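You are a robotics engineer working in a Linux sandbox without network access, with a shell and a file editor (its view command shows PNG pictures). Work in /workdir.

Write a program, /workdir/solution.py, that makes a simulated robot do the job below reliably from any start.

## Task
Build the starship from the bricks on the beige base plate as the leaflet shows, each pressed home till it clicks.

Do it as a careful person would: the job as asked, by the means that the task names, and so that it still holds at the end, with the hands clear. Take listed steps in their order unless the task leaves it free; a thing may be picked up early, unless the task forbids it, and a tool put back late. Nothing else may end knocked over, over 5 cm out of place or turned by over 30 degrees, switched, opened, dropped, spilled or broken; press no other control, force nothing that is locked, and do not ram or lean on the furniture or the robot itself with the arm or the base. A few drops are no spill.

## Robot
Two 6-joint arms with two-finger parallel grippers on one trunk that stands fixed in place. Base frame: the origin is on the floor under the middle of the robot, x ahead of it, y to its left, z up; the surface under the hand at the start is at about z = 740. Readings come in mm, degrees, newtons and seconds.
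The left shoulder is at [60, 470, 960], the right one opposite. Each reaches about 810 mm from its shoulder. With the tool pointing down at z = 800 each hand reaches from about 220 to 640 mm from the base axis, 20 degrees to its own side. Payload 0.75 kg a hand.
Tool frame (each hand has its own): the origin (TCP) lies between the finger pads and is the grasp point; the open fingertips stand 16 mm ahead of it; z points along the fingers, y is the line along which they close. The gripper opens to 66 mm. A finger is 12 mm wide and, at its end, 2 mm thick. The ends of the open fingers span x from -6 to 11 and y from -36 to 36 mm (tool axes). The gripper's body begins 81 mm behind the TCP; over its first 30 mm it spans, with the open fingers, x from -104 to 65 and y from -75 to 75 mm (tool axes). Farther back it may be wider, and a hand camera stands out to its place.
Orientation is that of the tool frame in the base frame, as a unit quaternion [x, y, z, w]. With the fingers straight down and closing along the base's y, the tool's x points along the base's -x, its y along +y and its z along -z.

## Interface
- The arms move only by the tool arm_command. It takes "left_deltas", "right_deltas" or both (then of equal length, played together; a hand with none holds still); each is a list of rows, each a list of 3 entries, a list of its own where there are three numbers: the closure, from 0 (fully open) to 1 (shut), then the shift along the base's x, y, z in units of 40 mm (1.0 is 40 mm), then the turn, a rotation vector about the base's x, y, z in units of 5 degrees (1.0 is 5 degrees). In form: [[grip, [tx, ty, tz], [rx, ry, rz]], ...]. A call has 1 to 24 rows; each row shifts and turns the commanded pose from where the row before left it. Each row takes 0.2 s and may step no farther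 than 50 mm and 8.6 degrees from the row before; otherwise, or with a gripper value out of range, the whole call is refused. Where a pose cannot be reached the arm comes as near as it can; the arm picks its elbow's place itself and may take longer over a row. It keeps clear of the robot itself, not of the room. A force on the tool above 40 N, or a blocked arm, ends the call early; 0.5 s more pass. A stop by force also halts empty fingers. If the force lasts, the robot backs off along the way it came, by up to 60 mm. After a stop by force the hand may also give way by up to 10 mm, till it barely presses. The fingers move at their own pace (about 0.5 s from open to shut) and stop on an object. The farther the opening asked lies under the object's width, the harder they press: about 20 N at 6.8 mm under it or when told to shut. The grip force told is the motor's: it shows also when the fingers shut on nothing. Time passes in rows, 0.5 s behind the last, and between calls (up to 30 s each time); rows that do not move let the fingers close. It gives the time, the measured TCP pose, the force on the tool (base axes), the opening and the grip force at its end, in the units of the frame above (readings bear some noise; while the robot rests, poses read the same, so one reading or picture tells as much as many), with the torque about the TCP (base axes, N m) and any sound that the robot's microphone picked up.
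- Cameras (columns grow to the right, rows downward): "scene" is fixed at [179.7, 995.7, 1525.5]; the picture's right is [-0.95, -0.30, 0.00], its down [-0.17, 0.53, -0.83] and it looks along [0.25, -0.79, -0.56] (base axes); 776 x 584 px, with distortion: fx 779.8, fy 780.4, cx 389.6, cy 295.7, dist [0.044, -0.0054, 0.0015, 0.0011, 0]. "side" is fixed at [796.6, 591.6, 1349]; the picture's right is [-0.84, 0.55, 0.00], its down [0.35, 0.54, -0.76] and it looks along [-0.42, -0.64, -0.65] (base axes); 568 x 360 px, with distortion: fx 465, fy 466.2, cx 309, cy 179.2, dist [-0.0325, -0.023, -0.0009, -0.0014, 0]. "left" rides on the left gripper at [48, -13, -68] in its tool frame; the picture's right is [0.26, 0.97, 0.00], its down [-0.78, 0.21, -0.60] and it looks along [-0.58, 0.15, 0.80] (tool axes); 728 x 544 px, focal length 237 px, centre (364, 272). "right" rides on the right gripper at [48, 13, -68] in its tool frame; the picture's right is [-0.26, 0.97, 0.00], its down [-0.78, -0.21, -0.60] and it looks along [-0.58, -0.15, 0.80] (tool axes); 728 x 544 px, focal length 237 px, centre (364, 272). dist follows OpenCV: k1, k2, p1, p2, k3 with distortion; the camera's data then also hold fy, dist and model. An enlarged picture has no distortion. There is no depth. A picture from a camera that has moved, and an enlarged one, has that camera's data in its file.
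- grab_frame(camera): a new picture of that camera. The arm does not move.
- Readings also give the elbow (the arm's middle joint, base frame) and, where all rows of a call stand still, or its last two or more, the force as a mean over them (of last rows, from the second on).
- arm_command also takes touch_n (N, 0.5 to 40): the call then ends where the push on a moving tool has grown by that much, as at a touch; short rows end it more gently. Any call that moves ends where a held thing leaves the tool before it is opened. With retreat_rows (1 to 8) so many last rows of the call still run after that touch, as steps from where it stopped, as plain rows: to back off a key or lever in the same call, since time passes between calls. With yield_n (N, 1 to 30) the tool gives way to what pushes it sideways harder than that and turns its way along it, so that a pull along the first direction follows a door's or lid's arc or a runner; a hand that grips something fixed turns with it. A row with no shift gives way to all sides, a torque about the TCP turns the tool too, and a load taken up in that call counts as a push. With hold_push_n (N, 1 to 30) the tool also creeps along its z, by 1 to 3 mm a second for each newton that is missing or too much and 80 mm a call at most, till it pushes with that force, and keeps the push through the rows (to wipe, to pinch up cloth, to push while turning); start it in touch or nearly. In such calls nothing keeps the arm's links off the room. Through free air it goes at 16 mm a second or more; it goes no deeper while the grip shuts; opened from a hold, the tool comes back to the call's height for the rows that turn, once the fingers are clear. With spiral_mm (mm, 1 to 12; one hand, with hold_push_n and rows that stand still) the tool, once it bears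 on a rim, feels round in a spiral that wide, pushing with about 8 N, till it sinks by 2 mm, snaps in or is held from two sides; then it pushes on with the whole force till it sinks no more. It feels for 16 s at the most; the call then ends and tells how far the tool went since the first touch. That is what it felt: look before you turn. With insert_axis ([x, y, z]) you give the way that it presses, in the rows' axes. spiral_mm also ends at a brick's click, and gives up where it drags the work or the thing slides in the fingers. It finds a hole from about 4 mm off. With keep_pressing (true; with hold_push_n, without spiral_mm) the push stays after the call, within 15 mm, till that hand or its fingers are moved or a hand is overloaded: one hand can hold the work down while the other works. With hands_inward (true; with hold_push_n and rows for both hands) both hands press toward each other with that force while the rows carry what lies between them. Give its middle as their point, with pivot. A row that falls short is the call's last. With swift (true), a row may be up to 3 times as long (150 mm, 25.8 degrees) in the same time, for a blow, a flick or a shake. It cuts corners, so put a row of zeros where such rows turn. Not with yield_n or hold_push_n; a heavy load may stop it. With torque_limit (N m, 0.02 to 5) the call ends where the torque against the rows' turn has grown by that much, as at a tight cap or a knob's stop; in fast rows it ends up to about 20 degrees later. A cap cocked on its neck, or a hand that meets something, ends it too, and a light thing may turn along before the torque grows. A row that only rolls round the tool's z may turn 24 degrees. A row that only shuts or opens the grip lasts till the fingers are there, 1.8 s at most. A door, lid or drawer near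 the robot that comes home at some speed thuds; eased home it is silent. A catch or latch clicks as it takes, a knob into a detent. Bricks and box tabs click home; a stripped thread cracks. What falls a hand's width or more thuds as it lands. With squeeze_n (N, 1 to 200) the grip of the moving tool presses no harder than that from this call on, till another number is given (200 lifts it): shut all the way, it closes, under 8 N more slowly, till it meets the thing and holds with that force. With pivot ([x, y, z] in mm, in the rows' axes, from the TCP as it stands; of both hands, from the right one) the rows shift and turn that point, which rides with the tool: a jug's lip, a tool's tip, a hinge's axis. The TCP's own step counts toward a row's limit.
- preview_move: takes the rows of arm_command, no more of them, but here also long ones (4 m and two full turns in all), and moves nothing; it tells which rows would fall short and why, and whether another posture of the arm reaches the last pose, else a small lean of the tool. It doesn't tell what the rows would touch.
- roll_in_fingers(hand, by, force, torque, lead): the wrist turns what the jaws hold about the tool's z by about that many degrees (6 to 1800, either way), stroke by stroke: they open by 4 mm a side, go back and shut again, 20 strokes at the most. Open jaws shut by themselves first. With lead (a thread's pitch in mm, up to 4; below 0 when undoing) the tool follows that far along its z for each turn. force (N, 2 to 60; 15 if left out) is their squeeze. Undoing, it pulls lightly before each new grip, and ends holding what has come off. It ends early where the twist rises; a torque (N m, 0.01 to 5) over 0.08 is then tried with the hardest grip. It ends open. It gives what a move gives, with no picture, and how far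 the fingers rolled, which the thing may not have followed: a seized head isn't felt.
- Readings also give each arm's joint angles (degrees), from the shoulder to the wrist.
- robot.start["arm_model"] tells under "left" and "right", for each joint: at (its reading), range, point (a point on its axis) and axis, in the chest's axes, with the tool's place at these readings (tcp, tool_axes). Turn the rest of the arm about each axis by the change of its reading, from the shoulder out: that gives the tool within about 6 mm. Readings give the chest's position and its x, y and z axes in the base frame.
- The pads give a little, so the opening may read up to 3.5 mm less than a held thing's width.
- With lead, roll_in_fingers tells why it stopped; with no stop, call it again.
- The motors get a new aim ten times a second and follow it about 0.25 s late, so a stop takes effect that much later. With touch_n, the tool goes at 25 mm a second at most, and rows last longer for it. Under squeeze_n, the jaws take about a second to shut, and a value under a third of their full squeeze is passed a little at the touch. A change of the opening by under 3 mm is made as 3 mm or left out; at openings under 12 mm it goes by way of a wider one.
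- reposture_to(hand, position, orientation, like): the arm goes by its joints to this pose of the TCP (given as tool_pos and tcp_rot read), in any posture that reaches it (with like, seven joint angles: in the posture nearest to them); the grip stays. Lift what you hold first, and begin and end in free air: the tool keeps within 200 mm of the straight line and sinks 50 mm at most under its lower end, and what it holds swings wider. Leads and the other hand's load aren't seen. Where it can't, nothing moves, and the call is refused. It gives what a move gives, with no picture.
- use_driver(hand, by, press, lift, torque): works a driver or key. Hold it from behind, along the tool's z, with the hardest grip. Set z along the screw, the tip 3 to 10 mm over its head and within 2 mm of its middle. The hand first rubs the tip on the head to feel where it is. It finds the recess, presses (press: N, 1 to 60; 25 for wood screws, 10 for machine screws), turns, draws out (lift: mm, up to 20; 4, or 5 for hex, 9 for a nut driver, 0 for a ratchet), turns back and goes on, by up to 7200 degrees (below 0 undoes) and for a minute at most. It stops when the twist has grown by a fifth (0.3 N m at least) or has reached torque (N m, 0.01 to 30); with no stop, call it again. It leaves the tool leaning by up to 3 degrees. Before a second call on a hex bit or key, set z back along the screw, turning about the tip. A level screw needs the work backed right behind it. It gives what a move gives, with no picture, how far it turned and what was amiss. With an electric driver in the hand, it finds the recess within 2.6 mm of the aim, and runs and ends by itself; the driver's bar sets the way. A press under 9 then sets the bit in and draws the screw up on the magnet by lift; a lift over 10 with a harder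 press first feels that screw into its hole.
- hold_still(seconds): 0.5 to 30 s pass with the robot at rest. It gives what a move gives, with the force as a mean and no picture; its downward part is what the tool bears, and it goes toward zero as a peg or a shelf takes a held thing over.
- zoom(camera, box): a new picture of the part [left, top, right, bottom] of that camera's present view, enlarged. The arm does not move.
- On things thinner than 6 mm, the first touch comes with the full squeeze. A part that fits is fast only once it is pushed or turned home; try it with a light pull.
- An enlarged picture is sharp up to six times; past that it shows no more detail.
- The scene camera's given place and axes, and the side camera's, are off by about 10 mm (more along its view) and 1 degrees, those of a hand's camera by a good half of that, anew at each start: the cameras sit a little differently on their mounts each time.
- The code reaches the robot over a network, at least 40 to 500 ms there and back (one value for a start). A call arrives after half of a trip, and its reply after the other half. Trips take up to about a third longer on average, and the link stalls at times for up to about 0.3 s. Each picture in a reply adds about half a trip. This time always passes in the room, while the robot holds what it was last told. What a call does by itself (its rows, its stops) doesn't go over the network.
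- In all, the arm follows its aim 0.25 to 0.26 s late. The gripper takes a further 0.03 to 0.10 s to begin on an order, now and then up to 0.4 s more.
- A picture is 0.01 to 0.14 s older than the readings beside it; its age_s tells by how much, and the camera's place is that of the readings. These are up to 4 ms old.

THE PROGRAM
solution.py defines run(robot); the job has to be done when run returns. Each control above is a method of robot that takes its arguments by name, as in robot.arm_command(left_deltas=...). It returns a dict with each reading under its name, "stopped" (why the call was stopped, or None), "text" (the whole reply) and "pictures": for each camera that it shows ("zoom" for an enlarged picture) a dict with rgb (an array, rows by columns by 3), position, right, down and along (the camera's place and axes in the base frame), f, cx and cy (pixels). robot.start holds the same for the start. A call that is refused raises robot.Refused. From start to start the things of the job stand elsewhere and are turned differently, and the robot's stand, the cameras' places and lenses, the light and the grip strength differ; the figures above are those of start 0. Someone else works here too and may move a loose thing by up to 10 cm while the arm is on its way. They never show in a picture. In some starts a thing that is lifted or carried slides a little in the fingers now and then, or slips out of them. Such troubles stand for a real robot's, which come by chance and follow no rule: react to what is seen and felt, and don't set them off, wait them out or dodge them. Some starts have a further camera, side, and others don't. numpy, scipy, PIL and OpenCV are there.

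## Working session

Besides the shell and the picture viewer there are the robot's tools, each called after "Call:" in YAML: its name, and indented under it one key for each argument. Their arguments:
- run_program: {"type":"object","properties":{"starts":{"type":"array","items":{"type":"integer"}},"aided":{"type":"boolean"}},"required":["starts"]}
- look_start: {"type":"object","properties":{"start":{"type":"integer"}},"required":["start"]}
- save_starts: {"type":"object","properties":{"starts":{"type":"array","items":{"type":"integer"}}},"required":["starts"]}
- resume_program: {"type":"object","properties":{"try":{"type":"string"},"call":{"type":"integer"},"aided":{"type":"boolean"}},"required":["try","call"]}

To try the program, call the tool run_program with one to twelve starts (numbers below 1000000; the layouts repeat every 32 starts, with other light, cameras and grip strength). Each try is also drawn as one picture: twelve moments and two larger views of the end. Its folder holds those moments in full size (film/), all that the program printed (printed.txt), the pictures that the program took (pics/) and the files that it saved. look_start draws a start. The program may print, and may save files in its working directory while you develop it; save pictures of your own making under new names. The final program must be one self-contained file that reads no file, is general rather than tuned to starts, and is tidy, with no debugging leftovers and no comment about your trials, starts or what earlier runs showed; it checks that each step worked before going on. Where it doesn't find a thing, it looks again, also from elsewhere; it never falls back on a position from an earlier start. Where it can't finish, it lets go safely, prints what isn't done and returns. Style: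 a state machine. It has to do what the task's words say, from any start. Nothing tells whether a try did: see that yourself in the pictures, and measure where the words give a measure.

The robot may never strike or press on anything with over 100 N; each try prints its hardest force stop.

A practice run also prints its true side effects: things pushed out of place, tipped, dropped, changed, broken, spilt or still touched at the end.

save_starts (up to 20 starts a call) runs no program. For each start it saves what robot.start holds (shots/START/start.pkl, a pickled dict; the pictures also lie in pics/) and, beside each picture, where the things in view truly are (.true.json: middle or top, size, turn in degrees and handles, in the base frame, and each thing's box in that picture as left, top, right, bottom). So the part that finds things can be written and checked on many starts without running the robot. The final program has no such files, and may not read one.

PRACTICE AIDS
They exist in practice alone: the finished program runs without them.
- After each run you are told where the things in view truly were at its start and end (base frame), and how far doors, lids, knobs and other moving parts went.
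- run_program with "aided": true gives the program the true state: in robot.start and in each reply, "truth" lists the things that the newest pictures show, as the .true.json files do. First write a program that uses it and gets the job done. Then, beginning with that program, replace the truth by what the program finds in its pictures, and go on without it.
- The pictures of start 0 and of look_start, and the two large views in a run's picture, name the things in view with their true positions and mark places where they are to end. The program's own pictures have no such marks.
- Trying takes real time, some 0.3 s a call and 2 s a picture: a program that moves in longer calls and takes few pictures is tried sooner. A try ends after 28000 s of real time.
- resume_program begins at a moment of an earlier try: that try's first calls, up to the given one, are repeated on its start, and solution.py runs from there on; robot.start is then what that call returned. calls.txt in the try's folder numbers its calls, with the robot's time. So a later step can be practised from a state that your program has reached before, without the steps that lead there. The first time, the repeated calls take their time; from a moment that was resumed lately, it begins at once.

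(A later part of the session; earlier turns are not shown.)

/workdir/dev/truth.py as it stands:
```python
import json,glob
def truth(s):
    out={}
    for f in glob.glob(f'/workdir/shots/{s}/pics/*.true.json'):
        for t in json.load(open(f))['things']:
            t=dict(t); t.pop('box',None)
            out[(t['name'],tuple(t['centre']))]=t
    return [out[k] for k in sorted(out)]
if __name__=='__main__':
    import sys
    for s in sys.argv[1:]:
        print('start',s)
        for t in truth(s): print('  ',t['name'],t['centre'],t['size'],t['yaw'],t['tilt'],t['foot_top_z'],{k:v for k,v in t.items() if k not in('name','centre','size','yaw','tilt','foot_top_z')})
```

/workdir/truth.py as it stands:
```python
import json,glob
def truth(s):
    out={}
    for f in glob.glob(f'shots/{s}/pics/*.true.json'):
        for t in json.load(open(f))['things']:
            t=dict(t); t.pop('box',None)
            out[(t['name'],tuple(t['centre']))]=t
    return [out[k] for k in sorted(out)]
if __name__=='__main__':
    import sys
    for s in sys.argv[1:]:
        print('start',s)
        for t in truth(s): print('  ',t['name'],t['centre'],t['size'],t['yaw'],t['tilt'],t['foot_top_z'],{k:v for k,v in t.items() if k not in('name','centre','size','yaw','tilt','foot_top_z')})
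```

```bash
cd /workdir; cat src/e_finding.py
```

```text
# ---------------------------------------------------------------------------
# Finding the plate and the bricks
# ---------------------------------------------------------------------------

TABLE_Z, BOARD_Z = 740.0, 749.0
PLATE_Z = BOARD_Z + PLATE_THICKNESS
PLATE_CORNERS = box_corners((-62, -62, 0), (62, 62, 10))


def levelled(plate):
    return pose(turn(Z * heading_of(plate[:3, 0])), (*plate[:2, 3], PLATE_Z))


def from_above(picture, low, high, height, scale):
    """A map of the part of a level plane between two corners; columns run along x and rows along y."""
    size = tuple(int(n) for n in np.subtract(high, low) * scale)
    eye = np.r_[low, height - 1000.0]
    flat = Picture(np.zeros((size[1], size[0], 3), np.float32), 1000.0 * scale, (0, 0), pose(None, eye))
    grid = flat.on_level(np.dstack(np.meshgrid(np.arange(size[0]), np.arange(size[1]))), height)
    pixels = np.float32(picture.project(grid))
    flat.rgb = cv2.remap(np.float32(picture.rgb), pixels, None, cv2.INTER_LINEAR, borderMode=cv2.BORDER_REPLICATE)
    flat.free = cv2.remap(picture.free, pixels, None, cv2.INTER_NEAREST)
    return flat


def disc(diameter):
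    return cv2.getStructuringElement(cv2.MORPH_ELLIPSE, (int(diameter) | 1,) * 2)


def is_green(rgb):
    return (rgb[..., 1] > 1.12 * rgb[..., 0] + 3) & (rgb[..., 1] > rgb[..., 2])


def spot_plate(picture):
    """The plate's rough pose, as the large bright patch on the green board; None if there is none."""
    flat = from_above(picture, (200, -500), (800, 500), PLATE_Z, 1.0)
    smooth = cv2.GaussianBlur(flat.rgb, (0, 0), 1.5)
    red, green, blue = cv2.split(smooth)
    board = cv2.morphologyEx(flat.free & is_green(smooth), cv2.MORPH_OPEN, disc(9))
    if not board.any():
        return None
    within = cv2.fillConvexPoly(np.zeros_like(board), cv2.convexHull(cv2.findNonZero(board)), 1)
    patch = within & flat.free & np.uint8((red > 0.9 * green) & (red > 1.1 * blue) & (red > 90))
    patch = cv2.morphologyEx(cv2.morphologyEx(patch, cv2.MORPH_CLOSE, disc(5)), cv2.MORPH_OPEN, disc(35))
    outlines = cv2.findContours(patch, cv2.RETR_EXTERNAL, cv2.CHAIN_APPROX_NONE)[0]
    for outline in sorted(outlines, key=lambda o: abs(cv2.contourArea(o) - 4 * PLATE_HALF ** 2))[:1]:
        middle, sides, angle = cv2.minAreaRect(outline)
        if 80 < min(sides) and max(sides) < 150:
            return pose(turn(Z * angle), flat.on_level(middle, PLATE_Z))
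    return None


def swung(view, where, shift):
    """The pose swung about the eye, so that it moves by so many pixels in the view."""
    rotation = turn_onto(view.ray(view.centre), view.ray(view.centre + shift))
    return pose(rotation, view.eye - rotation @ view.eye) @ where


def track_plate(picture, parts, guess, swing=7.5):
    """Finds the plate by the grid of its studs, after it has slid by less than half a stud."""
    scale = 2.5
    view = picture.overhead(guess, 68, scale)
    maps = EdgeMaps(view, 1, int(PITCH / 2 * scale) + 1, toll=0.15)
    points, tangents, weights, detail, owner = visible_edges(view.unmasked(), parts, guess)
    points, tangents, weights = (column[detail & (owner == 0)] for column in (points, tangents, weights))
    grids = []
    for yaw in np.arange(-swing, swing + 0.1, 1.5):
        turned = guess @ pose(turn(Z * yaw))
        score, shift = maps.best_shift(apply(turned, points), tangents @ turned[:3, :3].T, weights)
        grids.append((score, guess @ pose(turn(Z * yaw), (shift[0] / scale, -shift[1] / scale, 0))))
    grids.sort(key=lambda grid: -grid[0])
    best = Fit(guess)
    for _, where in grids[:3]:
        fit = fit_pose(picture, parts, where, [2] * 3 + [1.5] * 3, [1.0, 0.8, 0.8, 0.6, 0.4])
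        best = max(best, fit, key=lambda fit: fit.share)
        if best.share > 0.75:
            break
    return best


def count_studs(picture, parts, fit, guess, doubt=0.03):
    """Moves a fit by whole studs to where the plate's edges, and the guess, agree best with it."""
    fits = {(0, 0): fit}

    def worth(move):
        if move not in fits:
            fits[move] = rate_pose(picture, parts, fit.pose @ pose(None, (PITCH * move[0], PITCH * move[1], 0)))
        return fits[move].score - doubt * np.square(difference(fits[move].pose, guess)[:2]).sum()

    move = (0, 0)
    for _ in range(5):
        move = max([(move[0] + a, move[1] + b) for a, b in ((0, 0), (1, 0), (-1, 0), (0, 1), (0, -1))], key=worth)
    return fit_pose(picture, parts, fits[move].pose, [2] * 3 + [1.5] * 3, [0.6, 0.4])


def search_plate(picture, parts, guess, reach):
    """Finds the plate by its outline, within so many mm and about a third as many degrees of a guess."""
    scale = 1.6
    view = picture.aimed(guess[:3, 3], 85 + reach, scale)
    maps, found = EdgeMaps(view, 3, int(reach * scale)), []
    for yaw, lift in itertools.product(np.arange(-int(reach / 8), int(reach / 8) + 1) * 2.5, (-0.3, 0, 0.3)):
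        where = nudged(guess, np.r_[lift * reach * unit(view.eye - guess[:3, 3]), 0, 0, yaw])
        points, tangents, weights, _, _ = visible_edges(view.unmasked(), parts, where, details=False)
        score, shift = maps.best_shift(apply(where, points), tangents @ where[:3, :3].T, weights)
        found.append((score, swung(view, where, shift)))
    best, loose = Fit(guess), [20] * 3 + [4] * 3
    for _, where in sorted(found, key=lambda entry: -entry[0])[:3]:
        where = fit_pose(picture, parts, where, loose, [4, 2.5, 1.5], details=False).pose
        fit = fit_pose(picture, parts, where, loose, [2.5, 1.5, 1.0, 0.6, 0.4])
        if fit.share < 0.7:
            fit = max(fit, track_plate(picture, parts, where, 3.0), key=lambda f: f.score)
        best = max(best, count_studs(picture, parts, fit, where), key=lambda f: f.score)
        if best.share > 0.6 and best.outline > 0.7:
            break
    return best


def resting_downs(shape):
    """The directions, in a brick's frame, that point down when it rests on a level surface; upright first."""
    downs = [-Z, Z, Y]
    if shape.form == "slope":
        downs += [-Y, -X, unit((HEIGHT - LIP + 0.6, 0, (shape.length - 1) * PITCH))]
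    elif shape.length > 2:
        downs.append(X)
    return downs


def nearest_down(shape, down):
    """The way of resting that is nearest to a direction in the brick's frame."""
    downs = [d * sign for d in resting_downs(shape) for sign in ([1] if shape.form == "slope" else [1, -1])]
    if shape.form == "round":
        downs.append(unit(down * (1, 1, 0)))
    elif shape.symmetry == 4:
        downs += [X, -X]
    return max(downs, key=lambda d: d @ down)


def rotations_of(shape, downs, leans=(np.eye(3),), step=10):
    for down, lean in itertools.product(downs, leans):
        full = 360 // shape.symmetry if abs(down[2]) > 0.999 else 360
        for yaw in range(0, full, step):
            yield lean @ turn(Z * yaw) @ turn_onto(down, -Z)


class Matcher:
    """Tries shapes in many attitudes on the part of a picture around a spot."""
    SURE = 0.72
    LEANS = [turn(turn(Z * direction) @ X * 24) for direction in range(0, 360, 45)]

    def __init__(self, picture, spot, reach, others):
        """others: the bricks, as (shape, pose), that are known already."""
        scale = min(2.2, picture.scale_at(spot), 36 / reach)
        self.others = [(s, where, 0.0) for s, where in others if np.linalg.norm(where[:3, 3] - spot) < 50 + reach]
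        beside = [apply(where, s.corners) for s, where, _ in self.others
                  if np.linalg.norm(where[:2, 3] - spot[:2]) > s.high[0] + 2]
        self.spot, self.view = spot, picture.aimed(spot, 30 + reach, scale).without(beside, 0.0)
        self.maps = EdgeMaps(self.view, 2, int(reach * scale))
        self.fine = picture.aimed(spot, 32 + reach, min(7.0, picture.scale_at(spot)))
        self.waiting, self.fits = {}, {}

    def offer(self, shape, rotations):
        for rotation in rotations:
            where = pose(rotation, self.spot)
            points, tangents, weights, _ = shape.edges(apply(inverse(where), self.view.eye))
            score, shift = self.maps.best_shift(apply(where, points), tangents @ rotation.T, weights)
            self.waiting.setdefault(shape, []).append((score, swung(self.view, where, shift)))

    def refine(self, shape, where, reaches=(1.8, 1.2, 0.8, 0.5, 0.4)):
        fit = fit_pose(self.fine, [(shape, np.eye(4))], where, [6] * 3 + [8] * 3, reaches, self.others)
        if any(other.contains(apply(inverse(at), fit.pose[:3, 3]), 1.0) or shape.contains(apply(inverse(fit.pose), at[:3, 3]), 1.0)
               for other, at, _ in self.others):
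            fit = Fit(where)
        self.fits[shape] = max(self.fits.get(shape, fit), fit, key=lambda f: f.score)

    def best(self, keep):
        """Fits the best offers of each shape; returns the shape and fit that explain the most."""
        for shape, offers in self.waiting.items():
            offers.sort(key=lambda offer: -offer[0])
            for _, where in offers[:keep]:
                self.refine(shape, where)
            del offers[:keep]
        shape = max(self.fits, key=lambda s: self.fits[s].score)
        self.refine(shape, self.fits[shape].pose, (1.2, 0.8, 0.8, 0.5, 0.4))
        return shape, self.fits[shape]

    def identify(self, shapes):
        """Tries bricks that lie flat, then ones that lean upright, then ones that lean any way."""
        for downs, leans, keep in ((slice(None), [np.eye(3)], 4), (slice(1), self.LEANS, 6), (slice(1, None), self.LEANS, 8)):
            for shape in shapes:
                self.offer(shape, rotations_of(shape, resting_downs(shape)[downs], leans, 10 if keep < 8 else 15))
            shape, fit = self.best(keep)
            if fit.share > self.SURE - 0.03 * (keep - 4) or fit.share < 0.3:
                break
        return shape, fit


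def calibrate_joints(arms, views, plate):
    """Sets the arms' joint offsets so that all views (arm, joints, plate as seen) agree on one level plate.

    Returns the plate's pose and each view's misfit in mm.
    """
    def plate_of(values):
        return pose(turn(Z * values[-1]), (*values[-3:-1], PLATE_Z))

    def misfits(values):
        rows = []
        for arm, joints, seen in views:
            offsets = values[6 * arms.index(arm):][:6]
            rows.append(difference(arm.chain.tool(joints + offsets) @ arm.mount @ seen, plate_of(values)))
        return np.array(rows) * [1, 1, 1, 3, 3, 3]

    start = np.r_[np.ravel([arm.offsets for arm in arms]), plate[:2, 3], heading_of(plate[:3, 0])]
    values = least_squares(lambda v: np.r_[misfits(v).ravel(), v[:-3] / 2.5], start, loss="soft_l1", f_scale=2.0).x
    for k, arm in enumerate(arms):
        arm.offsets = values[6 * k:6 * k + 6]
    return plate_of(values), np.linalg.norm(misfits(values), axis=1)
```

```bash
cd /workdir; cat src/f_chart.py
```

```text
# ---------------------------------------------------------------------------
# The table seen from above
# ---------------------------------------------------------------------------

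RIM_WIDTH = 6.0


class Chart:
    """A map of the table, put together from pictures; columns run along x and rows along y."""
    LOW, HIGH, SCALE = np.array([190, -680]), np.array([790, 680]), 1.5

    def __init__(self):
        size = np.int32((self.HIGH - self.LOW) * self.SCALE)[::-1]
        self.rgb = np.zeros((*size, 3), np.float32)
        self.inside, self.edges, self.corners = np.zeros((3, *size), np.float32)

    @classmethod
    def pixel(cls, points):
        return (np.asarray(points)[..., :2] - cls.LOW) * cls.SCALE

    @classmethod
    def place(cls, pixels):
        return np.asarray(pixels) / cls.SCALE + cls.LOW

    def filled(self, points, margin=0.0):
        """The mask of the outline around some points."""
        mask, outline = np.zeros(self.inside.shape, np.uint8), cv2.convexHull(np.int32(self.pixel(points)))
        cv2.polylines(cv2.fillConvexPoly(mask, outline, 1), [outline], True, 1, int(2 * margin * self.SCALE) + 1)
        return mask > 0

    def add(self, picture, middle):
        """Takes in the colours around a place, how much edge there is, and how much of it turns corners."""
        low, high = (np.clip((middle[:2] + k * np.array([150, 230])) // 2 * 2, self.LOW, self.HIGH) for k in (-1, 1))
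        flat = from_above(picture, low, high, BOARD_Z, self.SCALE)
        column, row = np.int32(self.pixel(low))
        part = np.s_[row:row + flat.size[1], column:column + flat.size[0]]
        inside = cv2.distanceTransform(np.pad(flat.free, 1), cv2.DIST_L2, 3)[1:-1, 1:-1]
        gx, gy = flat.slopes()
        xx, xy, yy = (gx * gx).sum(2), (gx * gy).sum(2), (gy * gy).sum(2)
        weight = (inside > 3) * belief(np.sqrt(np.maximum(xx + yy - 6, 0)) / 1.5) / np.maximum(xx + yy, 1e-6)
        xx, xy, yy = (cv2.GaussianBlur(np.float32(v * weight), (0, 0), 5 * self.SCALE) for v in (xx, xy, yy))
        better = inside > self.inside[part]
        self.rgb[part][better], self.edges[part][better] = flat.rgb[better], (xx + yy)[better]
        self.inside[part] = np.maximum(self.inside[part], inside)
        self.corners[part] = np.maximum(self.corners[part], (xx + yy) / 2 - np.hypot((xx - yy) / 2, xy))

    def board(self):
        """The pose and half sizes of the green board; None if it isn't there."""
        green = np.uint8(is_green(cv2.GaussianBlur(self.rgb, (0, 0), 1.0)))
        outlines = cv2.findContours(cv2.morphologyEx(green, cv2.MORPH_OPEN, disc(9)), cv2.RETR_EXTERNAL,
                                    cv2.CHAIN_APPROX_NONE)[0]
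        if not outlines:
            return None
        outline = np.float32(self.place(max(outlines, key=cv2.contourArea)[:, 0]))
        middle, sides, angle = cv2.minAreaRect(outline)

        def misfits(values):
            local = (outline - values[:2]) @ turn(Z * values[2])[:2, :2]
            return (np.abs(local) - values[3:]).max(1)

        values = least_squares(misfits, [*middle, angle, *np.divide(sides, 2) - 1], loss="cauchy").x
        quarters = round(values[2] / 90)
        return (pose(turn(Z * (values[2] - 90 * quarters)), (*values[:2], BOARD_Z)),
                np.roll(values[3:], quarters) + RIM_WIDTH + 0.5)

    def clutter(self, board_corners):
        """The mask of all that is large and neither the board nor bare table."""
        board, seen = self.filled(board_corners, 6), self.inside > 0
        smooth = cv2.GaussianBlur(self.rgb, (0, 0), 2.0)
        brightness = smooth.sum(2) + 1
        hue = smooth / brightness[..., None]
        around = self.filled(board_corners, 45) & ~board & seen
        bare = ((np.abs(hue - np.median(hue[around], axis=0)).max(2) < 0.045) & (self.edges < 0.15)
                & (brightness > 0.45 * np.median(brightness[around])))
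        other = np.uint8(~bare & ~board)[::3, ::3]
        for operation, size in ((cv2.MORPH_CLOSE, 5), (cv2.MORPH_OPEN, 27), (cv2.MORPH_CLOSE, 27), (cv2.MORPH_DILATE, 9)):
            other = cv2.morphologyEx(other, operation, disc(size))
        _, labels, stats, _ = cv2.connectedComponentsWithStats(other)
        large = other & (stats[:, cv2.CC_STAT_AREA] > 2500)[labels]
        return (cv2.resize(large, board.shape[::-1], interpolation=cv2.INTER_NEAREST) > 0) & ~board

    def spots(self, ignored, least):
        """The places where something small seems to lie, the clearest first."""
        response = cv2.GaussianBlur(np.minimum(self.corners, 0.25) * ~ignored, (0, 0), 6.5 * self.SCALE)
        rows, columns = np.nonzero((response == cv2.dilate(response, disc(15 * self.SCALE))) & (response > least))
        order = np.argsort(-response[rows, columns])
        return [np.r_[self.place((columns[k], rows[k])), BOARD_Z + 3] for k in order]


class Relief:
    """The heights of what stands around a place, to tell where there is room for the hand."""
    RADIUS = 170
    MARGINS, PENALTIES = (0.0, 1.4, 3.4), (30.0, 5.0, 1.5)

    def __init__(self, ground, middle, solids):
        half = int(self.RADIUS * Chart.SCALE)
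        column, row = np.int32(Chart.pixel(middle))
        self.corner = np.array([column - half, row - half])
        shift = np.float32([[1, 0, -self.corner[0]], [0, 1, -self.corner[1]]])
        self.heights = cv2.warpAffine(ground, shift, (2 * half, 2 * half), flags=cv2.INTER_NEAREST,
                                      borderMode=cv2.BORDER_REPLICATE)
        for shape, where in solids:
            self.raise_by(shape, where)
        self.widened = [cv2.dilate(self.heights, disc(2 * margin * Chart.SCALE + 1)) for margin in self.MARGINS]

    def raise_by(self, shape, where):
        pixels = Chart.pixel(apply(where, shape.extremes)) - self.corner
        low, high = (np.int32(v).clip(0, len(self.heights)) for v in (pixels.min(0), pixels.max(0) + 2))
        if (high <= low).any():
            return
        grid = Chart.place(np.dstack(np.meshgrid(*map(np.arange, low, high))) + self.corner)
        normals = shape.outer[:, :3] @ where[:3, :3].T
        beside = grid @ normals[:, :2].T + shape.outer[:, 3] - normals @ where[:3, 3]
        upward = normals[:, 2] > 0.05
        top = (-beside[..., upward] / normals[upward, 2]).min(2)
        within = (beside + top[..., None] * normals[:, 2]).max(2) < 0.2
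        part = self.heights[low[1]:high[1], low[0]:high[0]]
        part[within] = np.maximum(part, top)[within]

    def gaps(self, points, heights):
        pixels = np.int32(Chart.pixel(points) - self.corner + 0.5).clip(0, len(heights) - 1)
        return points[..., 2] - heights[pixels[..., 1], pixels[..., 0]]

    def costs(self, tools, openings):
        """For each pose of the tool, how badly the hand fits in; below 20 it touches nothing."""
        local = HAND + np.reshape(openings, (-1, 1, 1)) / 2 * HAND_OPENS[:, None] * Y
        points = local @ tools[:, :3, :3].transpose(0, 2, 1) + tools[:, None, :3, 3]
        needed = np.where(HAND[:, 2] > -30, 0.9, 8.0)
        return sum(penalty * (needed - self.gaps(points, heights)).max(1).clip(0, 1.5)
                   for penalty, heights in zip(self.PENALTIES, self.widened))

    def drop(self, points):
        """How far a body with these points would sink till it rests."""
        return self.gaps(points, cv2.erode(self.heights, disc(7))).min()


# ---------------------------------------------------------------------------
# The starship, and what is known of the table
# ---------------------------------------------------------------------------


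@dataclass(eq=False)
class Part:
    step: int
    colour: str
    shape: Solid
    cell: np.ndarray        # its pose on the plate

    def __str__(self):
        return f"the {self.colour} {self.shape.name} of step {self.step}"


def leaflet_part(step, colour, name, column, row, level, across=False):
    """A part by its first column and row of studs. The nose points toward higher columns."""
    shape = SHAPES[name]
    studs = np.array((2, shape.length) if across else (shape.length, 2))
    middle = (np.array([column, row]) + studs / 2 - PLATE_STUDS / 2) * PITCH
    return Part(step, colour, shape, pose(turn(Z * 90 * across), (*middle, (level - 0.5) * HEIGHT)))


LEAFLET = [leaflet_part(*entry) for entry in (
    (2, "dark grey", "2x4", 2, 6, 1), (2, "dark grey", "2x4", 6, 6, 1),
    (3, "white", "2x3 slope", 10, 6, 1),
    (4, "white", "2x4", 2, 1, 1), (4, "white", "2x4", 2, 11, 1),
    (5, "red", "2x2 slope", 6, 1, 1), (5, "red", "2x2 slope", 6, 11, 1),
    (6, "grey", "2x6", 4, 1, 2, True), (6, "grey", "2x6", 4, 7, 2, True),
    (7, "white", "2x3", 6, 6, 2), (7, "black", "2x2", 2, 6, 2),
    (8, "white", "2x2 slope", 9, 6, 2),
    (9, "black", "round", 2, 1, 2), (9, "black", "round", 2, 11, 2),
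    (10, "red", "2x4", 3, 6, 3),
    (11, "blue", "2x2 slope", 7, 6, 3),
    (12, "red", "2x2 slope", 4, 1, 3), (12, "red", "2x2 slope", 4, 11, 3),
    (13, "white", "2x3 slope", 3, 6, 4),
)]


@dataclass(eq=False)
class Brick:
    """A loose brick."""
    colour: str
    shape: Solid
    pose: np.ndarray
    share: float = 1.0
    moves: int = 0                                  # how often it has been put down
    failed: list = field(default_factory=list)      # tool poses at which a grip on it has failed


def same_kind(a, b):
    return a.shape is b.shape and a.colour == b.colour


def colour_misfits(picture, shape, where):
    """For each colour of the set, how unlike it the brick at this pose looks (0 to 3)."""
    body, scale = [apply(where, shape.corners)], picture.scale_at(where[:3, 3])
    inner = picture.rgb[picture.covered(body, -1.2 * scale) & (picture.free > 0)].clip(1)
    around = picture.rgb[picture.covered(body, 22 * scale) & ~picture.covered(body, 6 * scale) & (picture.free > 0)]
    if min(len(inner), len(around)) < 20:
        return {part.colour: 0.0 for part in LEAFLET}
    green = is_green(around)
    paper = 1.85 * np.median(around[green, 1]) if green.mean() > 0.4 else np.percentile(around[~green, 1], 60)
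    light = np.percentile(inner[:, 1], 60) ** 2 / (210 * max(paper, 1))
    red = np.clip((np.percentile(inner[:, 0] / inner[:, 1], 70) - 1.4) * 4, 0, 3) * (np.median(inner[:, 0]) > 45)
    blue = np.median(inner[:, 2] / inner[:, 0])

    def outside(low, high):
        return red + min(4 * max(low - light, light - high, 0), 1.5)

    return {"red": 3 - red, "white": outside(0.6, 9) + np.clip((blue - 1.12) * 10, 0, 1), "grey": outside(0.15, 1.2),
            "dark grey": outside(0, 0.55), "black": outside(0, 0.5),
            "blue": outside(0.3, 9) + np.clip((1.2 - blue) * 10, 0, 1)}


class Scene:
    """The board, the plate with what is built on it, and the loose bricks."""

    def __init__(self, plate):
        self.plate, self.built, self.bricks = plate, [], []
        self.ground = np.full_like(Chart().inside, BOARD_Z)
        self.board = self.rim = self.clutter = None

    def take_over(self, chart):
        """Takes the board and the large things around it from a chart. Tells whether the board is there."""
        found = chart.board()
        if found is None:
            return False
        board, half = found
        corners = apply(board, box_corners((*-half, 0), (*half, 0))[::2])
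        self.board, self.clutter, self.board_corners = chart.filled(corners), chart.clutter(corners), corners
        self.rim = cv2.morphologyEx(np.uint8(self.board), cv2.MORPH_GRADIENT, disc(3)) > 0
        rows, columns = np.indices(self.board.shape)
        depth = (Chart.place(np.dstack([columns, rows])) - board[:2, 3]) @ board[:2, 0]
        standing = self.clutter & (depth > -half[0])
        rise = 1.45 * cv2.distanceTransform(np.uint8(standing), cv2.DIST_L2, 3) / Chart.SCALE
        rise = np.minimum(rise, np.where(depth > half[0] + 30, 300, 80))
        self.ground = np.float32(np.where(self.board, BOARD_Z, TABLE_Z + rise))
        return True

    def parts(self, *more):
        """The plate and what is built, as solids with their poses on the plate."""
        return [(PLATE, np.eye(4))] + [(part.shape, part.cell) for part in (*self.built, *more)]

    def solids(self, without=None):
        """All bricks, built or loose, with their poses in the base frame."""
        return ([(part.shape, levelled(self.plate) @ part.cell) for part in self.built]
                + [(brick.shape, brick.pose) for brick in self.bricks if brick is not without])

    def relief(self, middle, without=None):
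        return Relief(self.ground, middle, [(PLATE, levelled(self.plate))] + self.solids(without))

    def ceiling(self, points):
        """The height above which a hand passes over everything at these places."""
        tallest = max([apply(where, shape.extremes)[:, 2].max() for shape, where in self.solids()] + [BOARD_Z + 25])
        return np.maximum(sample(self.ground, Chart.pixel(points)), tallest)

    def taken(self):
        """The mask of the chart that the plate and the bricks cover."""
        chart = Chart()
        return np.any([chart.filled(apply(where, shape.corners))
                       for shape, where in [(PLATE, self.plate)] + self.solids()], axis=0)

    def free_spots(self):
        """Places where a brick can be put down, and how much level room (mm) there is around each."""
        free = np.uint8(~(self.taken() | self.clutter | self.rim))
        room = cv2.distanceTransform(free, cv2.DIST_L2, 3)[::18, ::18] / Chart.SCALE
        rows, columns = np.nonzero(room > 20)
        places = np.c_[Chart.place(18 * np.c_[columns, rows]), self.ground[18 * rows, 18 * columns]]
        return places, room[rows, columns]

    def identify(self, picture, spot, reach, known=None):
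        """The brick that the picture shows within reach of a spot, or None. 'known' is the one expected there."""
        matcher = Matcher(picture, spot, reach, self.solids(known))
        if known is not None:
            matcher.refine(known.shape, known.pose, (3.0, 1.8, 1.2, 0.8, 0.5, 0.4))
        shape, fit = matcher.identify(SHAPES.values())
        misfits = colour_misfits(matcher.fine, shape, fit.pose)
        kind = max((part for part in LEAFLET if part.shape in matcher.fits),
                   key=lambda part: matcher.fits[part.shape].score - 8 * misfits[part.colour])
        fit = matcher.fits[kind.shape]
        return Brick(kind.colour, kind.shape, fit.pose, fit.share) if fit.share > 0.55 and fit.score > 6 else None

    def rested(self, brick, eye, without=None):
        """The brick's pose, laid flat if it nearly is, and moved along the line of sight till it rests."""
        rotation, place = brick.pose[:3, :3], brick.pose[:3, 3]
        down = rotation @ nearest_down(brick.shape, -rotation[2])
        if angle_between(down, -Z) < 10:
            rotation = turn_onto(down, -Z) @ rotation
        drop = self.relief(place, without).drop(apply(pose(rotation, place), brick.shape.outline))
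        sight = place - eye
        return pose(rotation, place - sight * drop / sight[2] * (abs(drop) < 0.03 * np.linalg.norm(sight) + 1))
```

```bash
cd /workdir; for f in dev/common1.py dev/exp11.py dev/exp12.py dev/trace.py dev/env.py; do echo "#### $f"; cat $f; done
```

```text
#### dev/common1.py

def viewing_pose(arm, point, swing, tilt, distance, ahead=18.0):
    heading = arm.chain.bearing(point) + swing
    while True:
        rotation = tool_rotation(heading, tilt)
        sight = rotation @ turn(-Y * ahead) @ Z
        tool = pose(rotation, point - distance * sight - rotation @ arm.mount[:3, 3])
        if arm.chain.stretch(tool) < MAX_STRETCH - 10 or tilt > 50: return tool
        tilt += 3

def park(arm): arm.swing(pose(tool_rotation(0), [300, 400 * arm.sign, 980]))

def calibrate(robot):
    arms = [Arm(robot, s) for s in ('left', 'right')]
    for a in arms:
        park(a); TAG[0] = 'finger'; f = a.calibrate_camera(); log(a.side, 'finger', round(f.share, 2), difference(a.mount, a.told_mount))
    views, plate, parts = [], None, [(PLATE, np.eye(4))]
    for a in arms:
        a.set_opening(66); a.swing(pose(tool_rotation(-30 * a.sign, 10), [430, 100 * a.sign, 1030])); a.move_fingers(66)
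        TAG[0] = 'over'; g = spot_plate(a.zoom([0, 0, 728, 544]))
        log('spot', g[:3, 3], heading_of(g[:3, 0]))
        if plate is not None: g = max((g @ pose(turn(Z * k * 90)) for k in range(4)), key=lambda p: p[:3, 0] @ plate[:3, 0])
        plate = g
        for k, (swing, tilt, dist) in enumerate(((0, 0, 290), (-40, 10, 210), (40, 10, 210), (0, 30, 240), (0, -10, 180))):
            a.swing(viewing_pose(a, plate[:3, 3], swing, tilt, dist)); a.send([np.zeros(6)] * 2)
            TAG[0] = 'plate'; p = a.look(apply(plate, PLATE_CORNERS * (1.3 if k < 2 else 1.1))); t = time.time()
            f = search_plate(p, parts, plate, 40 if k < 2 else 20); t1 = time.time() - t
            if f.share > 0.5:
                views.append((a, a.joints.copy(), inverse(p.camera) @ f.pose))
                d = difference(f.pose, plate); plate, mis = calibrate_joints(arms, views, plate)
                log('view', round(f.share, 2), round(f.outline, 2), d, 'mis', mis, a.offsets, 't %.1f %.1f' % (t1, time.time() - t - t1))
            else: log('bad view', f.share, f.outline)
        park(a)
    t = [t for t in a.reply['truth'] if 'base' in t['name']][0]
    log('plate', plate[:3, 3], heading_of(plate[:3, 0]) % 90, t['centre'], t['yaw'] % 90)
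    return arms, plate

def shape_of(name):
    if 'round' in name: return SHAPES['round']
    return SHAPES['2x%d' % {'two': 2, 'three': 3, 'four': 4, 'six': 6}[name.split('-by-')[1].split()[0]] + (' slope' if 'slope' in name else '')]

def grip_pose(tilt, height=3.0):
    """tool in the brick's frame"""
    R = tool_rotation(0, tilt)
    tips = np.array([[x, 0, TIP] for x in TIP_X]) @ R.T
    return pose(R, [-tips[:, 0].mean(), 0, -HEIGHT / 2 + height - tips[:, 2].min()])

def facing(p, heading, sym):
    return max((p @ pose(turn(Z * k * 360 / sym)) for k in range(sym)), key=lambda q: np.cos(np.radians(heading_of(q[:3, 0]) - heading)))


TIPS = np.array([2.8, 0, TIP])
def settle(a, T, tol, point=TIPS, rounds=8):
    m = []
    for k in range(rounds + 1):
        m.append(np.linalg.norm(a.miss(T, point) / tol))
        if m[-1] < 1 or k == rounds: break
        a.trim(T, point, np.array(tol))
    log('  settle', np.array(m).round(1), a.miss(T, point))
def state(a, tag):
    log('  ' + tag, 'F', a.reading('force'), 'M', a.reading('ft_torque'), 'w', a.opening, a.reading('grip_force'), 't', a.reply['time'])

def pick(a, t, tilt):
    shape = shape_of(t['name']); spot = np.array(t['centre'], float)
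    b = facing(pose(turn(Z * t['yaw']), spot), a.chain.bearing(spot), max(2, shape.symmetry)); G = grip_pose(tilt)
    a.swing(shifted(b @ G, [0, 0, 90])); a.set_opening(40); a.glide(shifted(b @ G, [0, 0, 30]), pause=2)
    TAG[0] = 'brick'; p = a.look(spot + box_corners([-35, -35, -5], [35, 35, 5])); t0 = time.time()
    _, f = match_bricks(p, spot, 12, [(shape, r) for r in rotations_of(shape, [-Z])])[0]
    p.meta.update(shape=shape.form + str(shape.length), fit=f.pose)
    log('brick', t['name'], 'share %.2f %.2f' % (f.share, f.outline), f.pose[:3, 3] - spot, 'tilt %.1f' % angle_between(f.pose[:3, 2], Z), 't %.1f' % (time.time() - t0))
    if f.share < 0.45: return None
    found = pose(turn_onto(f.pose[:3, 2], Z) @ f.pose[:3, :3], f.pose[:3, 3])
    b = facing(found, heading_of(b[:3, 0]), max(2, shape.symmetry))
    a.set_opening(28); a.glide(shifted(b @ G, [0, 0, 12])); a.glide(shifted(b @ G, [0, 0, 1]), stride=5); settle(a, b @ G, [1.5, 1.5, 1, 2, 2, 3])
    held = inverse(a.tool) @ found
    a.move_fingers(0); state(a, 'gripped')
    a.glide(shifted(b @ G, [0, 0, 90]))
    return shape, held

def in_hand(a, p, shape, held):
    f = fit_pose(p.unmasked(), [(shape, np.eye(4))], a.tool @ held, [3] * 3 + [4] * 3, [2, 1.2, .8, .5, .4, .3], a.fingers())
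    new = inverse(a.tool) @ f.pose
    log('  in hand %.2f %.2f' % (f.share, f.outline), difference(new, held))
    p.meta.update(shape=shape.form + str(shape.length), fit=f.pose)
    return new


def observe(a, shape, held, plate, parts, cell, tag, radius=40):
    TAG[0] = 'place'
    p = a.look(np.vstack([apply(plate @ cell, box_corners([-radius, -radius, -5], [radius * .6, radius, -5])), apply(a.tool @ held, shape.corners * 1.2)]))
    h = fit_pose(p.unmasked(), [(shape, np.eye(4))], a.tool @ held, [3] * 3 + [4] * 3, [2, 1.2, .8, .5, .4, .3], a.fingers())
    new = inverse(a.tool) @ h.pose; block = [(shape, h.pose, 1.0)]
    if radius > 50: f = search_plate(p, parts, plate, 20, block)
    else: f = max((fit_pose(p, parts, shifted(plate, d), [5] * 3 + [3] * 3, [2, 1.2, .8, .5, .4], block) for d in ([0, 0, 0], [2, 0, 0], [-2, 0, 0], [0, 2, 0], [0, -2, 0])), key=lambda f: f.score)
    p.meta.update(shape=shape.form + str(shape.length), fit=h.pose, plate=f.pose)
    log('  %s %.2f %.2f' % (tag, h.share, f.share), 'slip', difference(new, held)[:3], 'plate', difference(f.pose, plate)[[0, 1, 2, 5]], 'off', difference(inverse(f.pose) @ h.pose, cell), 'F', a.reading('force'))
    return new, f.pose

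def run(robot):
    try: experiment(robot)
    finally: dump()

#### dev/exp11.py


def carry(a, shift, stride=2.0, pause=1):
    n = max(1, round(np.linalg.norm(shift) / stride))
    a.aim = a.chain.solve(shifted(a.chain.tool(a.aim), shift), a.aim)
    return a.send([np.r_[shift, 0, 0, 0] / n] * n + [np.zeros(6)] * pause)

def rub(a, point, shift, yaw, amp, beats=6):
    T0 = a.chain.tool(a.aim) @ pose(None, point); aims = [a.aim]
    angles = [0.8, 1, -0.6, -1] * (beats - 1) + [0.3, 0]
    for k, s in enumerate(angles):
        part = min(1, (k + 1) / 8)
        aims.append(a.chain.solve(nudged(T0, np.r_[part * shift, 0, 0, amp * s + part * yaw]) @ pose(None, -point), aims[-1]))
    return a.play(np.array(aims[1:]))

class Lost(Exception): pass
LAST = {}
def watch(a, shape, held, plate, parts, cell, tag):
    TAG[0] = 'place'
    p = a.look(np.vstack([apply(plate @ cell, box_corners([-40, -40, -5], [25, 40, -5])), apply(a.tool @ held, shape.corners * 1.2)]))
    h = fit_pose(p.unmasked(), [(shape, np.eye(4))], a.tool @ held, [3] * 3 + [4] * 3, [2, 1.2, .8, .5, .4, .3], a.fingers())
    new = inverse(a.tool) @ h.pose; block = [(shape, h.pose, 1.0)]
    for d in ([0, 0, 0], [2.5, 0, 0], [-2.5, 0, 0], [0, 2.5, 0], [0, -2.5, 0]):
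        f = fit_pose(p, parts, shifted(plate, d), [5] * 3 + [3] * 3, [2, 1.2, .8, .5, .4], block)
        if f.share > .55: break
    else: f = search_plate(p, parts, plate, 12, block)
    p.meta.update(shape=shape.form + str(shape.length), fit=h.pose, plate=f.pose, cell=cell, what=tag)
    rel = inverse(f.pose) @ h.pose; ref = [0, 0, -HEIGHT / 2]; off = apply(rel, ref) - apply(cell, ref)
    RT = turn(-Z * a.chain.bearing(plate[:3, 3])); spot = apply(cell, ref); at = apply(h.pose, ref)
    log('  %-6s %.2f %.2f' % (tag, h.share, f.share), 'slip %.1f' % np.linalg.norm(difference(new, held)[:3]), 'hand', (RT @ (at - LAST.get('at', at)))[:2], 'pl', (RT @ (apply(f.pose, spot) - apply(plate, spot)))[:2], '%.1f' % difference(f.pose, plate)[5],
        'off', RT @ f.pose[:3, :3] @ off, 'rot', difference(rel, cell)[3:].round(1), 'Fz', a.reading('force')[2])
    LAST['at'] = at
    if min(f.share, h.share) < 0.4: raise Lost
    return new, f.pose, np.r_[f.pose[:3, :3] @ off, difference(rel, cell)[3:]]

def experiment(robot):
    arms, plate = calibrate(robot)
    a = min(arms, key=lambda a: np.linalg.norm(plate[:3, 3] - a.chain.shoulder))
    plate = facing(plate, a.chain.bearing(plate[:3, 3]), 4)
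    parts = [(PLATE, np.eye(4))]
    todo = [t for t in a.reply['truth'] if 'base' not in t['name'] and t['tilt'] == 0]
    cells = [(24, -32), (24, 0), (24, 32), (-24, -32), (-24, 0), (-24, 32)]
    n = 0; done = set()
    for t in todo:
        if n >= 4: break
        shape = shape_of(t['name']); spot = np.array(t['centre'], float)
        if shape.length == 6 or t['name'] in done: continue
        cell = pose(None, (cells[n][0] + 4 * (shape.length % 2), cells[n][1], HEIGHT / 2))
        b = facing(pose(turn(Z * t['yaw']), spot), a.chain.bearing(spot), max(2, shape.symmetry))
        tilts = [k for k in range(0, 30, 5) if max(a.chain.stretch(w @ grip_pose(k)) for w in (b, plate @ cell)) < MAX_STRETCH - 12]
        if not tilts or spot[0] > 580: continue
        amp = (4, 2.5, 6, 4)[n]
        log('==== tilt', tilts[0], 'amp', amp); got = pick(a, t, tilts[0])
        if got is None: a.glide(shifted(a.tool, [0, 0, 60])); continue
        shape, held = got; n += 1; done.add(t['name'])
        if held[0, 0] > 0: cell = cell @ pose(turn(Z * 180))
        goal = lambda lift: plate @ shifted(cell, [0, 0, 1.7 + lift]) @ inverse(held)
        a.swing(goal(90)); a.glide(goal(40))
        held, plate = observe(a, shape, held, plate, parts, cell, 'high', 65)
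        point = apply(held, [0, 0, -HEIGHT / 2]); seated = False
        try:
            a.glide(goal(12), stride=6, pause=1)
            held, plate, off = watch(a, shape, held, plate, parts, cell, 'hover')
            a.glide(goal(-2.5), stride=3, pause=1, learn=False)
            held, plate, off = watch(a, shape, held, plate, parts, cell, 'LAND')
            for attempt in range(12):
                if np.linalg.norm(off[:2]) < 0.35 and attempt: break
                rub(a, point, np.r_[-off[:2], -1.5 * (off[2] > 2.2)], -off[5], amp)
                held, plate, off = watch(a, shape, held, plate, parts, cell, 'rub')
            for F in (12, 18, 24, 30, 34):
                if np.linalg.norm(off[:2]) > 0.9: break
                a.push([0, 0, -F], point); click = 'click' in a.reply['text']
                old = held
                held, plate, off = watch(a, shape, held, plate, parts, cell, 'push%d' % F)
                if click or np.linalg.norm(difference(old, held)[:3]) > 1: break
        except Lost: log('LOST')
        where = a.tool @ held
        a.push([0, 0, 0], point); a.move_fingers(26)
        a.glide(shifted(a.tool, [0, 0, 40]), learn=False)
        TAG[0] = 'after'; p = a.look(apply(plate, PLATE_CORNERS))
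        f = fit_pose(p, [(shape, np.eye(4))], where, [3] * 3 + [4] * 3, [2, 1.2, .8, .5, .4, .3])
        g = search_plate(p, parts, plate, 16, [(shape, f.pose, 1.0)]); plate = g.pose
        p.meta.update(shape=shape.form + str(shape.length), fit=f.pose, plate=plate)
        log('  after %.2f %.2f' % (f.share, g.share), difference(inverse(plate) @ f.pose, cell))
        parts.append((shape, inverse(plate) @ f.pose))
        a.send([[0, 0, 30, 0, 0, 0]] * 2)
        if g.share < 0.45: break
#### dev/exp12.py

def view_pose(arm, point, heading, tilt, distance, ahead):
    while True:
        rotation = tool_rotation(heading, tilt)
        sight = rotation @ turn(-Y * ahead) @ Z
        tool = pose(rotation, point - distance * sight - rotation @ arm.mount[:3, 3])
        if arm.chain.stretch(tool) < MAX_STRETCH - 10 or tilt > 50: return tool
        tilt += 3

def experiment(robot):
    arms, plate = calibrate(robot)
    pickle.dump(plate, open('plate.pkl', 'wb'))
    for a in arms:
        for x, y in ((360, 450), (590, 450), (590, 150), (360, 150)):
            c = np.array([x, y * a.sign, 745.0])
            a.swing(view_pose(a, c, 0.5 * a.chain.bearing(c), 0, 330, 10)); a.send([np.zeros(6)] * 2)
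            TAG[0] = 'cell'; p = a.look(c + box_corners([-125, -160, 0], [125, 160, 0])); p.meta['cell'] = c
            log('cell', c, a.joints, p.scale_at(c), a.reply['time'])
        spots = [np.array(t['centre'], float) for t in robot.start['truth'] if t['centre'][1] * a.sign > 0 and 'base' not in t['name']]
        spots.sort(key=lambda s: abs(s[1]))
        while spots:
            group = [s for s in spots if np.linalg.norm((s - spots[0])[:2]) < 150]
            c = (np.min(group, 0) + np.max(group, 0)) / 2
            a.swing(view_pose(a, c, a.chain.bearing(c), 12, 240, 12)); a.send([np.zeros(6)] * 2)
            for s in group:
                TAG[0] = 'spot'; p = a.look(s + box_corners([-40, -40, 0], [40, 40, 0])); p.meta['spot'] = s
            spots = [s for s in spots if not any(s is g for g in group)]
        park(a)
#### dev/trace.py

# ---- development only: logging ----
import pickle, time
np.set_printoptions(precision=2, suppress=True, linewidth=170)
LOG = open('log.txt', 'w'); PICS = []; T0 = time.time()
def log(*a):
    print('[%d]' % CALLS[0], *a, file=LOG); LOG.flush()
CALLS = [0]
_zoom, _note = Arm.zoom, Arm.note
def zoom(self, box):
    p = _zoom(self, box); CALLS[0] += 1
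    PICS.append(dict(n=CALLS[0], side=self.side, focal=p.focal, centre=p.centre, camera=p.camera, tool=self.tool, opening=self.opening,
                     joints=self.joints.copy(), offsets=self.offsets.copy(), mount=self.mount.copy(), tag=TAG[0], truth=self.reply.get('truth')))
    p.meta = PICS[-1]
    return p
def note(self, reply):
    if reply is not self.robot.start: CALLS[0] += 1
    _note(self, reply)
    extra = {k: v for k, v in reply.items() if not k.startswith(('left', 'right', 'chest', 'text', 'time', 'truth', 'pictures', 'arm_model')) and v}
    if extra: log('   reply', extra)
Arm.zoom, Arm.note = zoom, note
TAG = ['']
MOVES = []
_follow = Arm.follow
def follow(self, path, **kw):
    start, aim0, st = self.joints.copy(), self.aim.copy(), self.slack.state.copy()
    r = _follow(self, path, **kw)
    MOVES.append(dict(n=CALLS[0], side=self.side, start=start, path=np.array(path), aim0=aim0, aim=self.aim.copy(), end=self.joints.copy(), kw=kw, ok=r, slack=st,
                      F=np.r_[self.reading('force'), self.reading('ft_torque')], elbow=self.reading('elbow')))
    return r
Arm.follow = follow
def dump():
    pickle.dump(PICS, open('pics.pkl', 'wb')); pickle.dump(MOVES, open('moves.pkl', 'wb'))
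#### dev/env.py
import glob, pickle, json, time, sys, os
for _f in sorted(glob.glob('/workdir/src/*.py')): exec(compile(open(_f).read(),_f,'exec'))
from data import load
from mont import mont
from truth import truth
np.set_printoptions(precision=2,suppress=True,linewidth=170)
def campose(c):
    return pose(Rotation.from_matrix(np.array([c['right'],c['down'],c['along']]).T).as_matrix(),c['position'])
def pic_of(e):
    c=e['cam']; return Picture(cv2.imread(e['file'])[...,::-1].copy(),c['f'],(c['cx']-0.5,c['cy']-0.5),campose(c))
def reading(e):
    h=e['side']; return pose(Rotation.from_quat(e['last'][h+'_tcp_rot']).as_matrix(),e['last'][h+'_tool_pos'])
def draw(pic,parts,where,im=None,col=(255,0,255),blockers=(),gain=1):
    if im is None: im=np.clip(np.float32(pic.rgb[...,::-1])*gain,0,255).astype(np.uint8).copy()
    P=visible_edges(pic,parts,where,blockers)[0]
    for u in pic.project(apply(where,P)):
        x,y=np.round(u).astype(int)
        if 0<=x<im.shape[1] and 0<=y<im.shape[0]: im[y,x]=col; im[y,min(x+1,im.shape[1]-1)]=col
    return im
def run_pics(folder):
    metas=pickle.load(open(folder+'/pics.pkl','rb')); files=sorted(glob.glob(folder+'/pics/*_zoom.png'),key=lambda f:int(os.path.basename(f).split('_')[0]))
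    for m,f in zip(metas,files): m['file']=f
    return metas
def picture_of(m):
    p=Picture(brightened(cv2.imread(m['file'])[...,::-1]),m['focal'],m['centre'],m['camera'])
    return p.without([apply(m["tool"],finger_corners(m["opening"],k,65.0)) for k in (-1,1)],0.5)
    for side in (-1,1):
        c=p.project(apply(m['tool'],finger_corners(m['opening'],side,45.0))); o=cv2.convexHull(np.int32(c.clip(-9999,9999)))
        cv2.fillConvexPoly(p.free,o,0); cv2.polylines(p.free,[o],True,0,int(p.focal/60)+1)
    return p
def fingers_of(m): return [(Solid(finger_corners(m['opening'],s,45.0),spacing=99),m['tool'],0.5) for s in (-1,1)]
def shape_named(n):
    return next(s for s in SHAPES.values() if s.form+str(s.length)==n)
```

```bash
cd /workdir; for f in dev/coll.py dev/s3.py dev/s5.py dev/t1.py dev/truth.py; do echo "#### $f"; cat $f; done; ls runs/021_start1; ls /tmp/scene*; nproc; free -g
```

```text
#### dev/coll.py
def need_tilt(sh,p,hd):
    for t in range(0,50,2):
        w=p-toolR(hd,t)[:,2]*200
        if np.linalg.norm(w-sh)<592: return t
    return None
def run(robot):
    rng=np.random.default_rng(int(robot.start['left_tool_pos'][0]*10))
    A={h:Arm(robot,h) for h in('left','right')}
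    sh={'left':np.array([60,470,960.]),'right':np.array([60,-470,960.])}
    truth=robot.start['truth']
    def radial(h,p): return np.degrees(np.arctan2(p[1]-sh[h][1],p[0]-sh[h][0]))
    def park(h): A[h].go(pose(toolR(0),[300,380*(1 if h=='left' else -1),1000]))
    for h in A: park(h)
    for h,a in A.items():
        sg=1 if h=='left' else -1
        a.go(pose(toolR(-sg*20,-8),[420,sg*170,1020]))
        a.zoom(None,'survey')
        for y in (0,120):
            for x in (0,162,324,486): a.zoom([x,y,x+242,y+181],'surveyz')
        a.go(pose(toolR(-sg*20,0),[420,sg*200,900]))
        for g in (0,0.4,0.75,1):
            a.shift([0,0,0],grip=g,still=3); a.zoom([164,172,564,471],'finger')
        a.grip=0; park(h)
    P=np.array([t for t in a.last['truth'] if 'base' in t['name']][0]['centre'],float)
    h=min(sh,key=lambda h:np.linalg.norm(P-sh[h])); a=A[h]
    n=0
    while n<14:
        p=P+[rng.uniform(-40,40),rng.uniform(-40,40),rng.choice([45,55,80,140])]
        hd=radial(h,p)+rng.uniform(-60,60); t=need_tilt(sh[h],p,hd)
        if t is None or t>30: continue
        t+=rng.uniform(0,8); n+=1
        a.go(pose(toolR(hd,t),p),grip=0.3); a.zoom([164,10,564,309],'plate')
    a.grip=0; a.shift([0,0,100]); park(h)
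    for h,a in A.items():
        L=[t for t in a.last['truth'] if 'base' not in t['name'] and h==min(sh,key=lambda h:np.linalg.norm(t['centre']-sh[h]))]
        L.sort(key=lambda t:radial(h,t['centre']))
        for b in L:
            p=np.array(b['centre'],float); hd=radial(h,p); t=need_tilt(sh[h],p+[0,0,30],hd)
            R=toolR(hd,t); q=p-R[:,2]*75; q[2]=max(q[2],820)
            a.go(pose(R,q)); a.zoom([264,105,464,254],'brick')
            a.log[-1]['brick']=b
        a.shift([0,0,100]); park(h); a.save()
#### dev/s3.py
from env import *
from multiprocessing import Pool
def shape_of(name):
    if 'round' in name: return 'round'
    return '2x%d' % {'two': 2, 'three': 3, 'four': 4, 'six': 6}[name.split('-by-')[1].split()[0]] + (' slope' if 'slope' in name else '')
NAME={id(v):k for k,v in SHAPES.items()}
def job(s):
    M=run_pics(f'/workdir/runs/021_start{s}'); T=truth(s); out=[]; ims=[]
    plate=pickle.load(open(f'/workdir/runs/021_start{s}/plate.pkl','rb')); tp=[t for t in T if 'base' in t['name']][0]
    sh=np.r_[plate[:2,3]-tp['centre'][:2],0]
    for m in M:
        if m['tag']!='spot': continue
        t=min(T,key=lambda t:np.linalg.norm(m['spot']-t['centre'])); p=picture_of(m); t0=time.time()
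        mt=Matcher(p,m["spot"]+sh,12,[]); mt.identify(SHAPES.values()); r=sorted(mt.fits.items(),key=lambda x:-x[1].score)
        q,f=r[0]; other=next(x for x in r if x[0] is not q); tilt=angle_between(f.pose[:3,2],Z)
        ok=NAME[id(q)]==shape_of(t['name']) and abs(tilt-t['tilt'])<8
        line='%d %d %s t%d -> %s t%d sh %.2f %.2f sc %d | %s %d | %s %.1fs'%(s,m['n'],t['name'],t['tilt'],NAME[id(q)],tilt,f.share,f.outline,f.score,NAME[id(other[0])],other[1].score,(f.pose[:3,3]-m['spot']-sh).round(),time.time()-t0)
        out.append((ok,f.share,f.score-other[1].score,line))
        if not ok or f.share<0.7:
            v=p.aimed(m['spot']+sh,36,4.4); ims.append((draw(v,[(q,np.eye(4))],f.pose),'%d %d'%(s,m['n'])))
    return out,ims
if __name__=='__main__':
    cv2.setNumThreads(1)
    R=Pool(2).map(job,(1,2,9,11,12,13,17,18,26)); out=sum((r[0] for r in R),[]); ims=sum((r[1] for r in R),[])
    for o in out:
        if not o[0] or o[1]<0.7: print('OK ' if o[0] else 'BAD',o[3])
    print(len(out),sum(o[0] for o in out),np.percentile([o[1] for o in out if o[0]],[5,25,50]),np.percentile([o[2] for o in out if o[0]],[5,25,50]))
    mont([i[0] for i in ims],'/tmp/v.png',6,1,[i[1] for i in ims])
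#### dev/s5.py
from env import *
ims=[]
for s in (1,2,9,11,12,13,17,18,26):
    M=run_pics(f'/workdir/runs/021_start{s}'); t=time.time(); c=Chart(); T=truth(s)
    plate=pickle.load(open(f'/workdir/runs/021_start{s}/plate.pkl','rb')); tp=[t for t in T if 'base' in t['name']][0]
    sh=plate[:2,3]-tp['centre'][:2]
    for m in M:
        if m['tag']=='cell': c.add(picture_of(m),m['cell'])
    S=Scene(plate); S.take_over(c)
    sp=c.spots(S.clutter|c.filled(apply(plate,PLATE.corners),8),0.05)
    d=np.array([min(np.linalg.norm(q[:2]-sh-t['centre'][:2]) for q in sp) for t in T if 'base' not in t['name']])
    print(s,'n',len(sp),'far',np.sort(d)[-4:].round(),'%.1fs'%(time.time()-t))
    pickle.dump((S.board,S.rim,S.clutter,S.ground,S.board_corners,sh),open(f'/tmp/scene{s}.pkl','wb'))
    im=np.uint8(c.rgb[...,::-1].clip(0,255)); cl=S.clutter; im[cl]=im[cl]//2+np.uint8(np.c_[np.full(cl.sum(),100),0*S.ground[cl],(S.ground[cl]-740).clip(0,120)])
    for q in sp: cv2.circle(im,tuple(np.int32(c.pixel(q))),22,(255,0,255),3)
    ims.append(im)
mont(ims[:9],'/tmp/v.png',9,0.24)
#### dev/t1.py
from env import *
rng=np.random.default_rng(0); parts=[(PLATE,np.eye(4))]; bad=0; n=0; tt=0
for folder in sorted(glob.glob('/workdir/runs/015_*')+glob.glob('/workdir/runs/020_*')):
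    M=[m for m in run_pics(folder) if 'plate' in m and m['tag']=='place']
    for m in M[::3]:
        sh=shape_named(m['shape']); p=picture_of(m).without([apply(m['fit'],sh.extremes)],0.5)
        if rate_pose(p,parts,m['plate']).share<0.55 or angle_between(m['plate'][:3,2],Z)>2.5: continue
        base=track_plate(p,parts,m['plate'])
        res=[]
        for k in range(2):
            d=np.r_[rng.uniform(-5,5,2),rng.normal(0,.5),rng.normal(0,.3,2),rng.uniform(-4,4)]
            t=time.time(); f=track_plate(p,parts,nudged(base.pose,d)); tt+=time.time()-t; n+=1
            res.append(f)
        dd=[np.linalg.norm(difference(r.pose,base.pose)[:3]) for r in res]
        d0=np.linalg.norm(difference(base.pose,m['plate'])[:3])
        if max(dd)>0.2 or d0>0.4 or base.share<0.65:
            bad+=max(dd)>0.2; print(folder[-11:],m['n'],'old %.1f'%d0,np.array(dd),[('%.2f %.2f %d'%(r.share,r.outline,r.score)) for r in [base]+res])
print(bad,n,tt/n)
#### dev/truth.py
import json,glob
def truth(s):
    out={}
    for f in glob.glob(f'/workdir/shots/{s}/pics/*.true.json'):
        for t in json.load(open(f))['things']:
            t=dict(t); t.pop('box',None)
            out[(t['name'],tuple(t['centre']))]=t
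    return [out[k] for k in sorted(out)]
if __name__=='__main__':
    import sys
    for s in sys.argv[1:]:
        print('start',s)
        for t in truth(s): print('  ',t['name'],t['centre'],t['size'],t['yaw'],t['tilt'],t['foot_top_z'],{k:v for k,v in t.items() if k not in('name','centre','size','yaw','tilt','foot_top_z')})
calls.txt
film
film.png
log.txt
moves.pkl
pics
pics.pkl
plate.pkl
printed.txt
solution.py
/tmp/scene1.pkl
/tmp/scene11.pkl
/tmp/scene12.pkl
/tmp/scene13.pkl
/tmp/scene17.pkl
/tmp/scene18.pkl
/tmp/scene2.pkl
/tmp/scene26.pkl
/tmp/scene9.pkl
2
               total        used        free      shared  buff/cache   available
Mem:               3           0           3           0           0           3
Swap:              0           0           0
```

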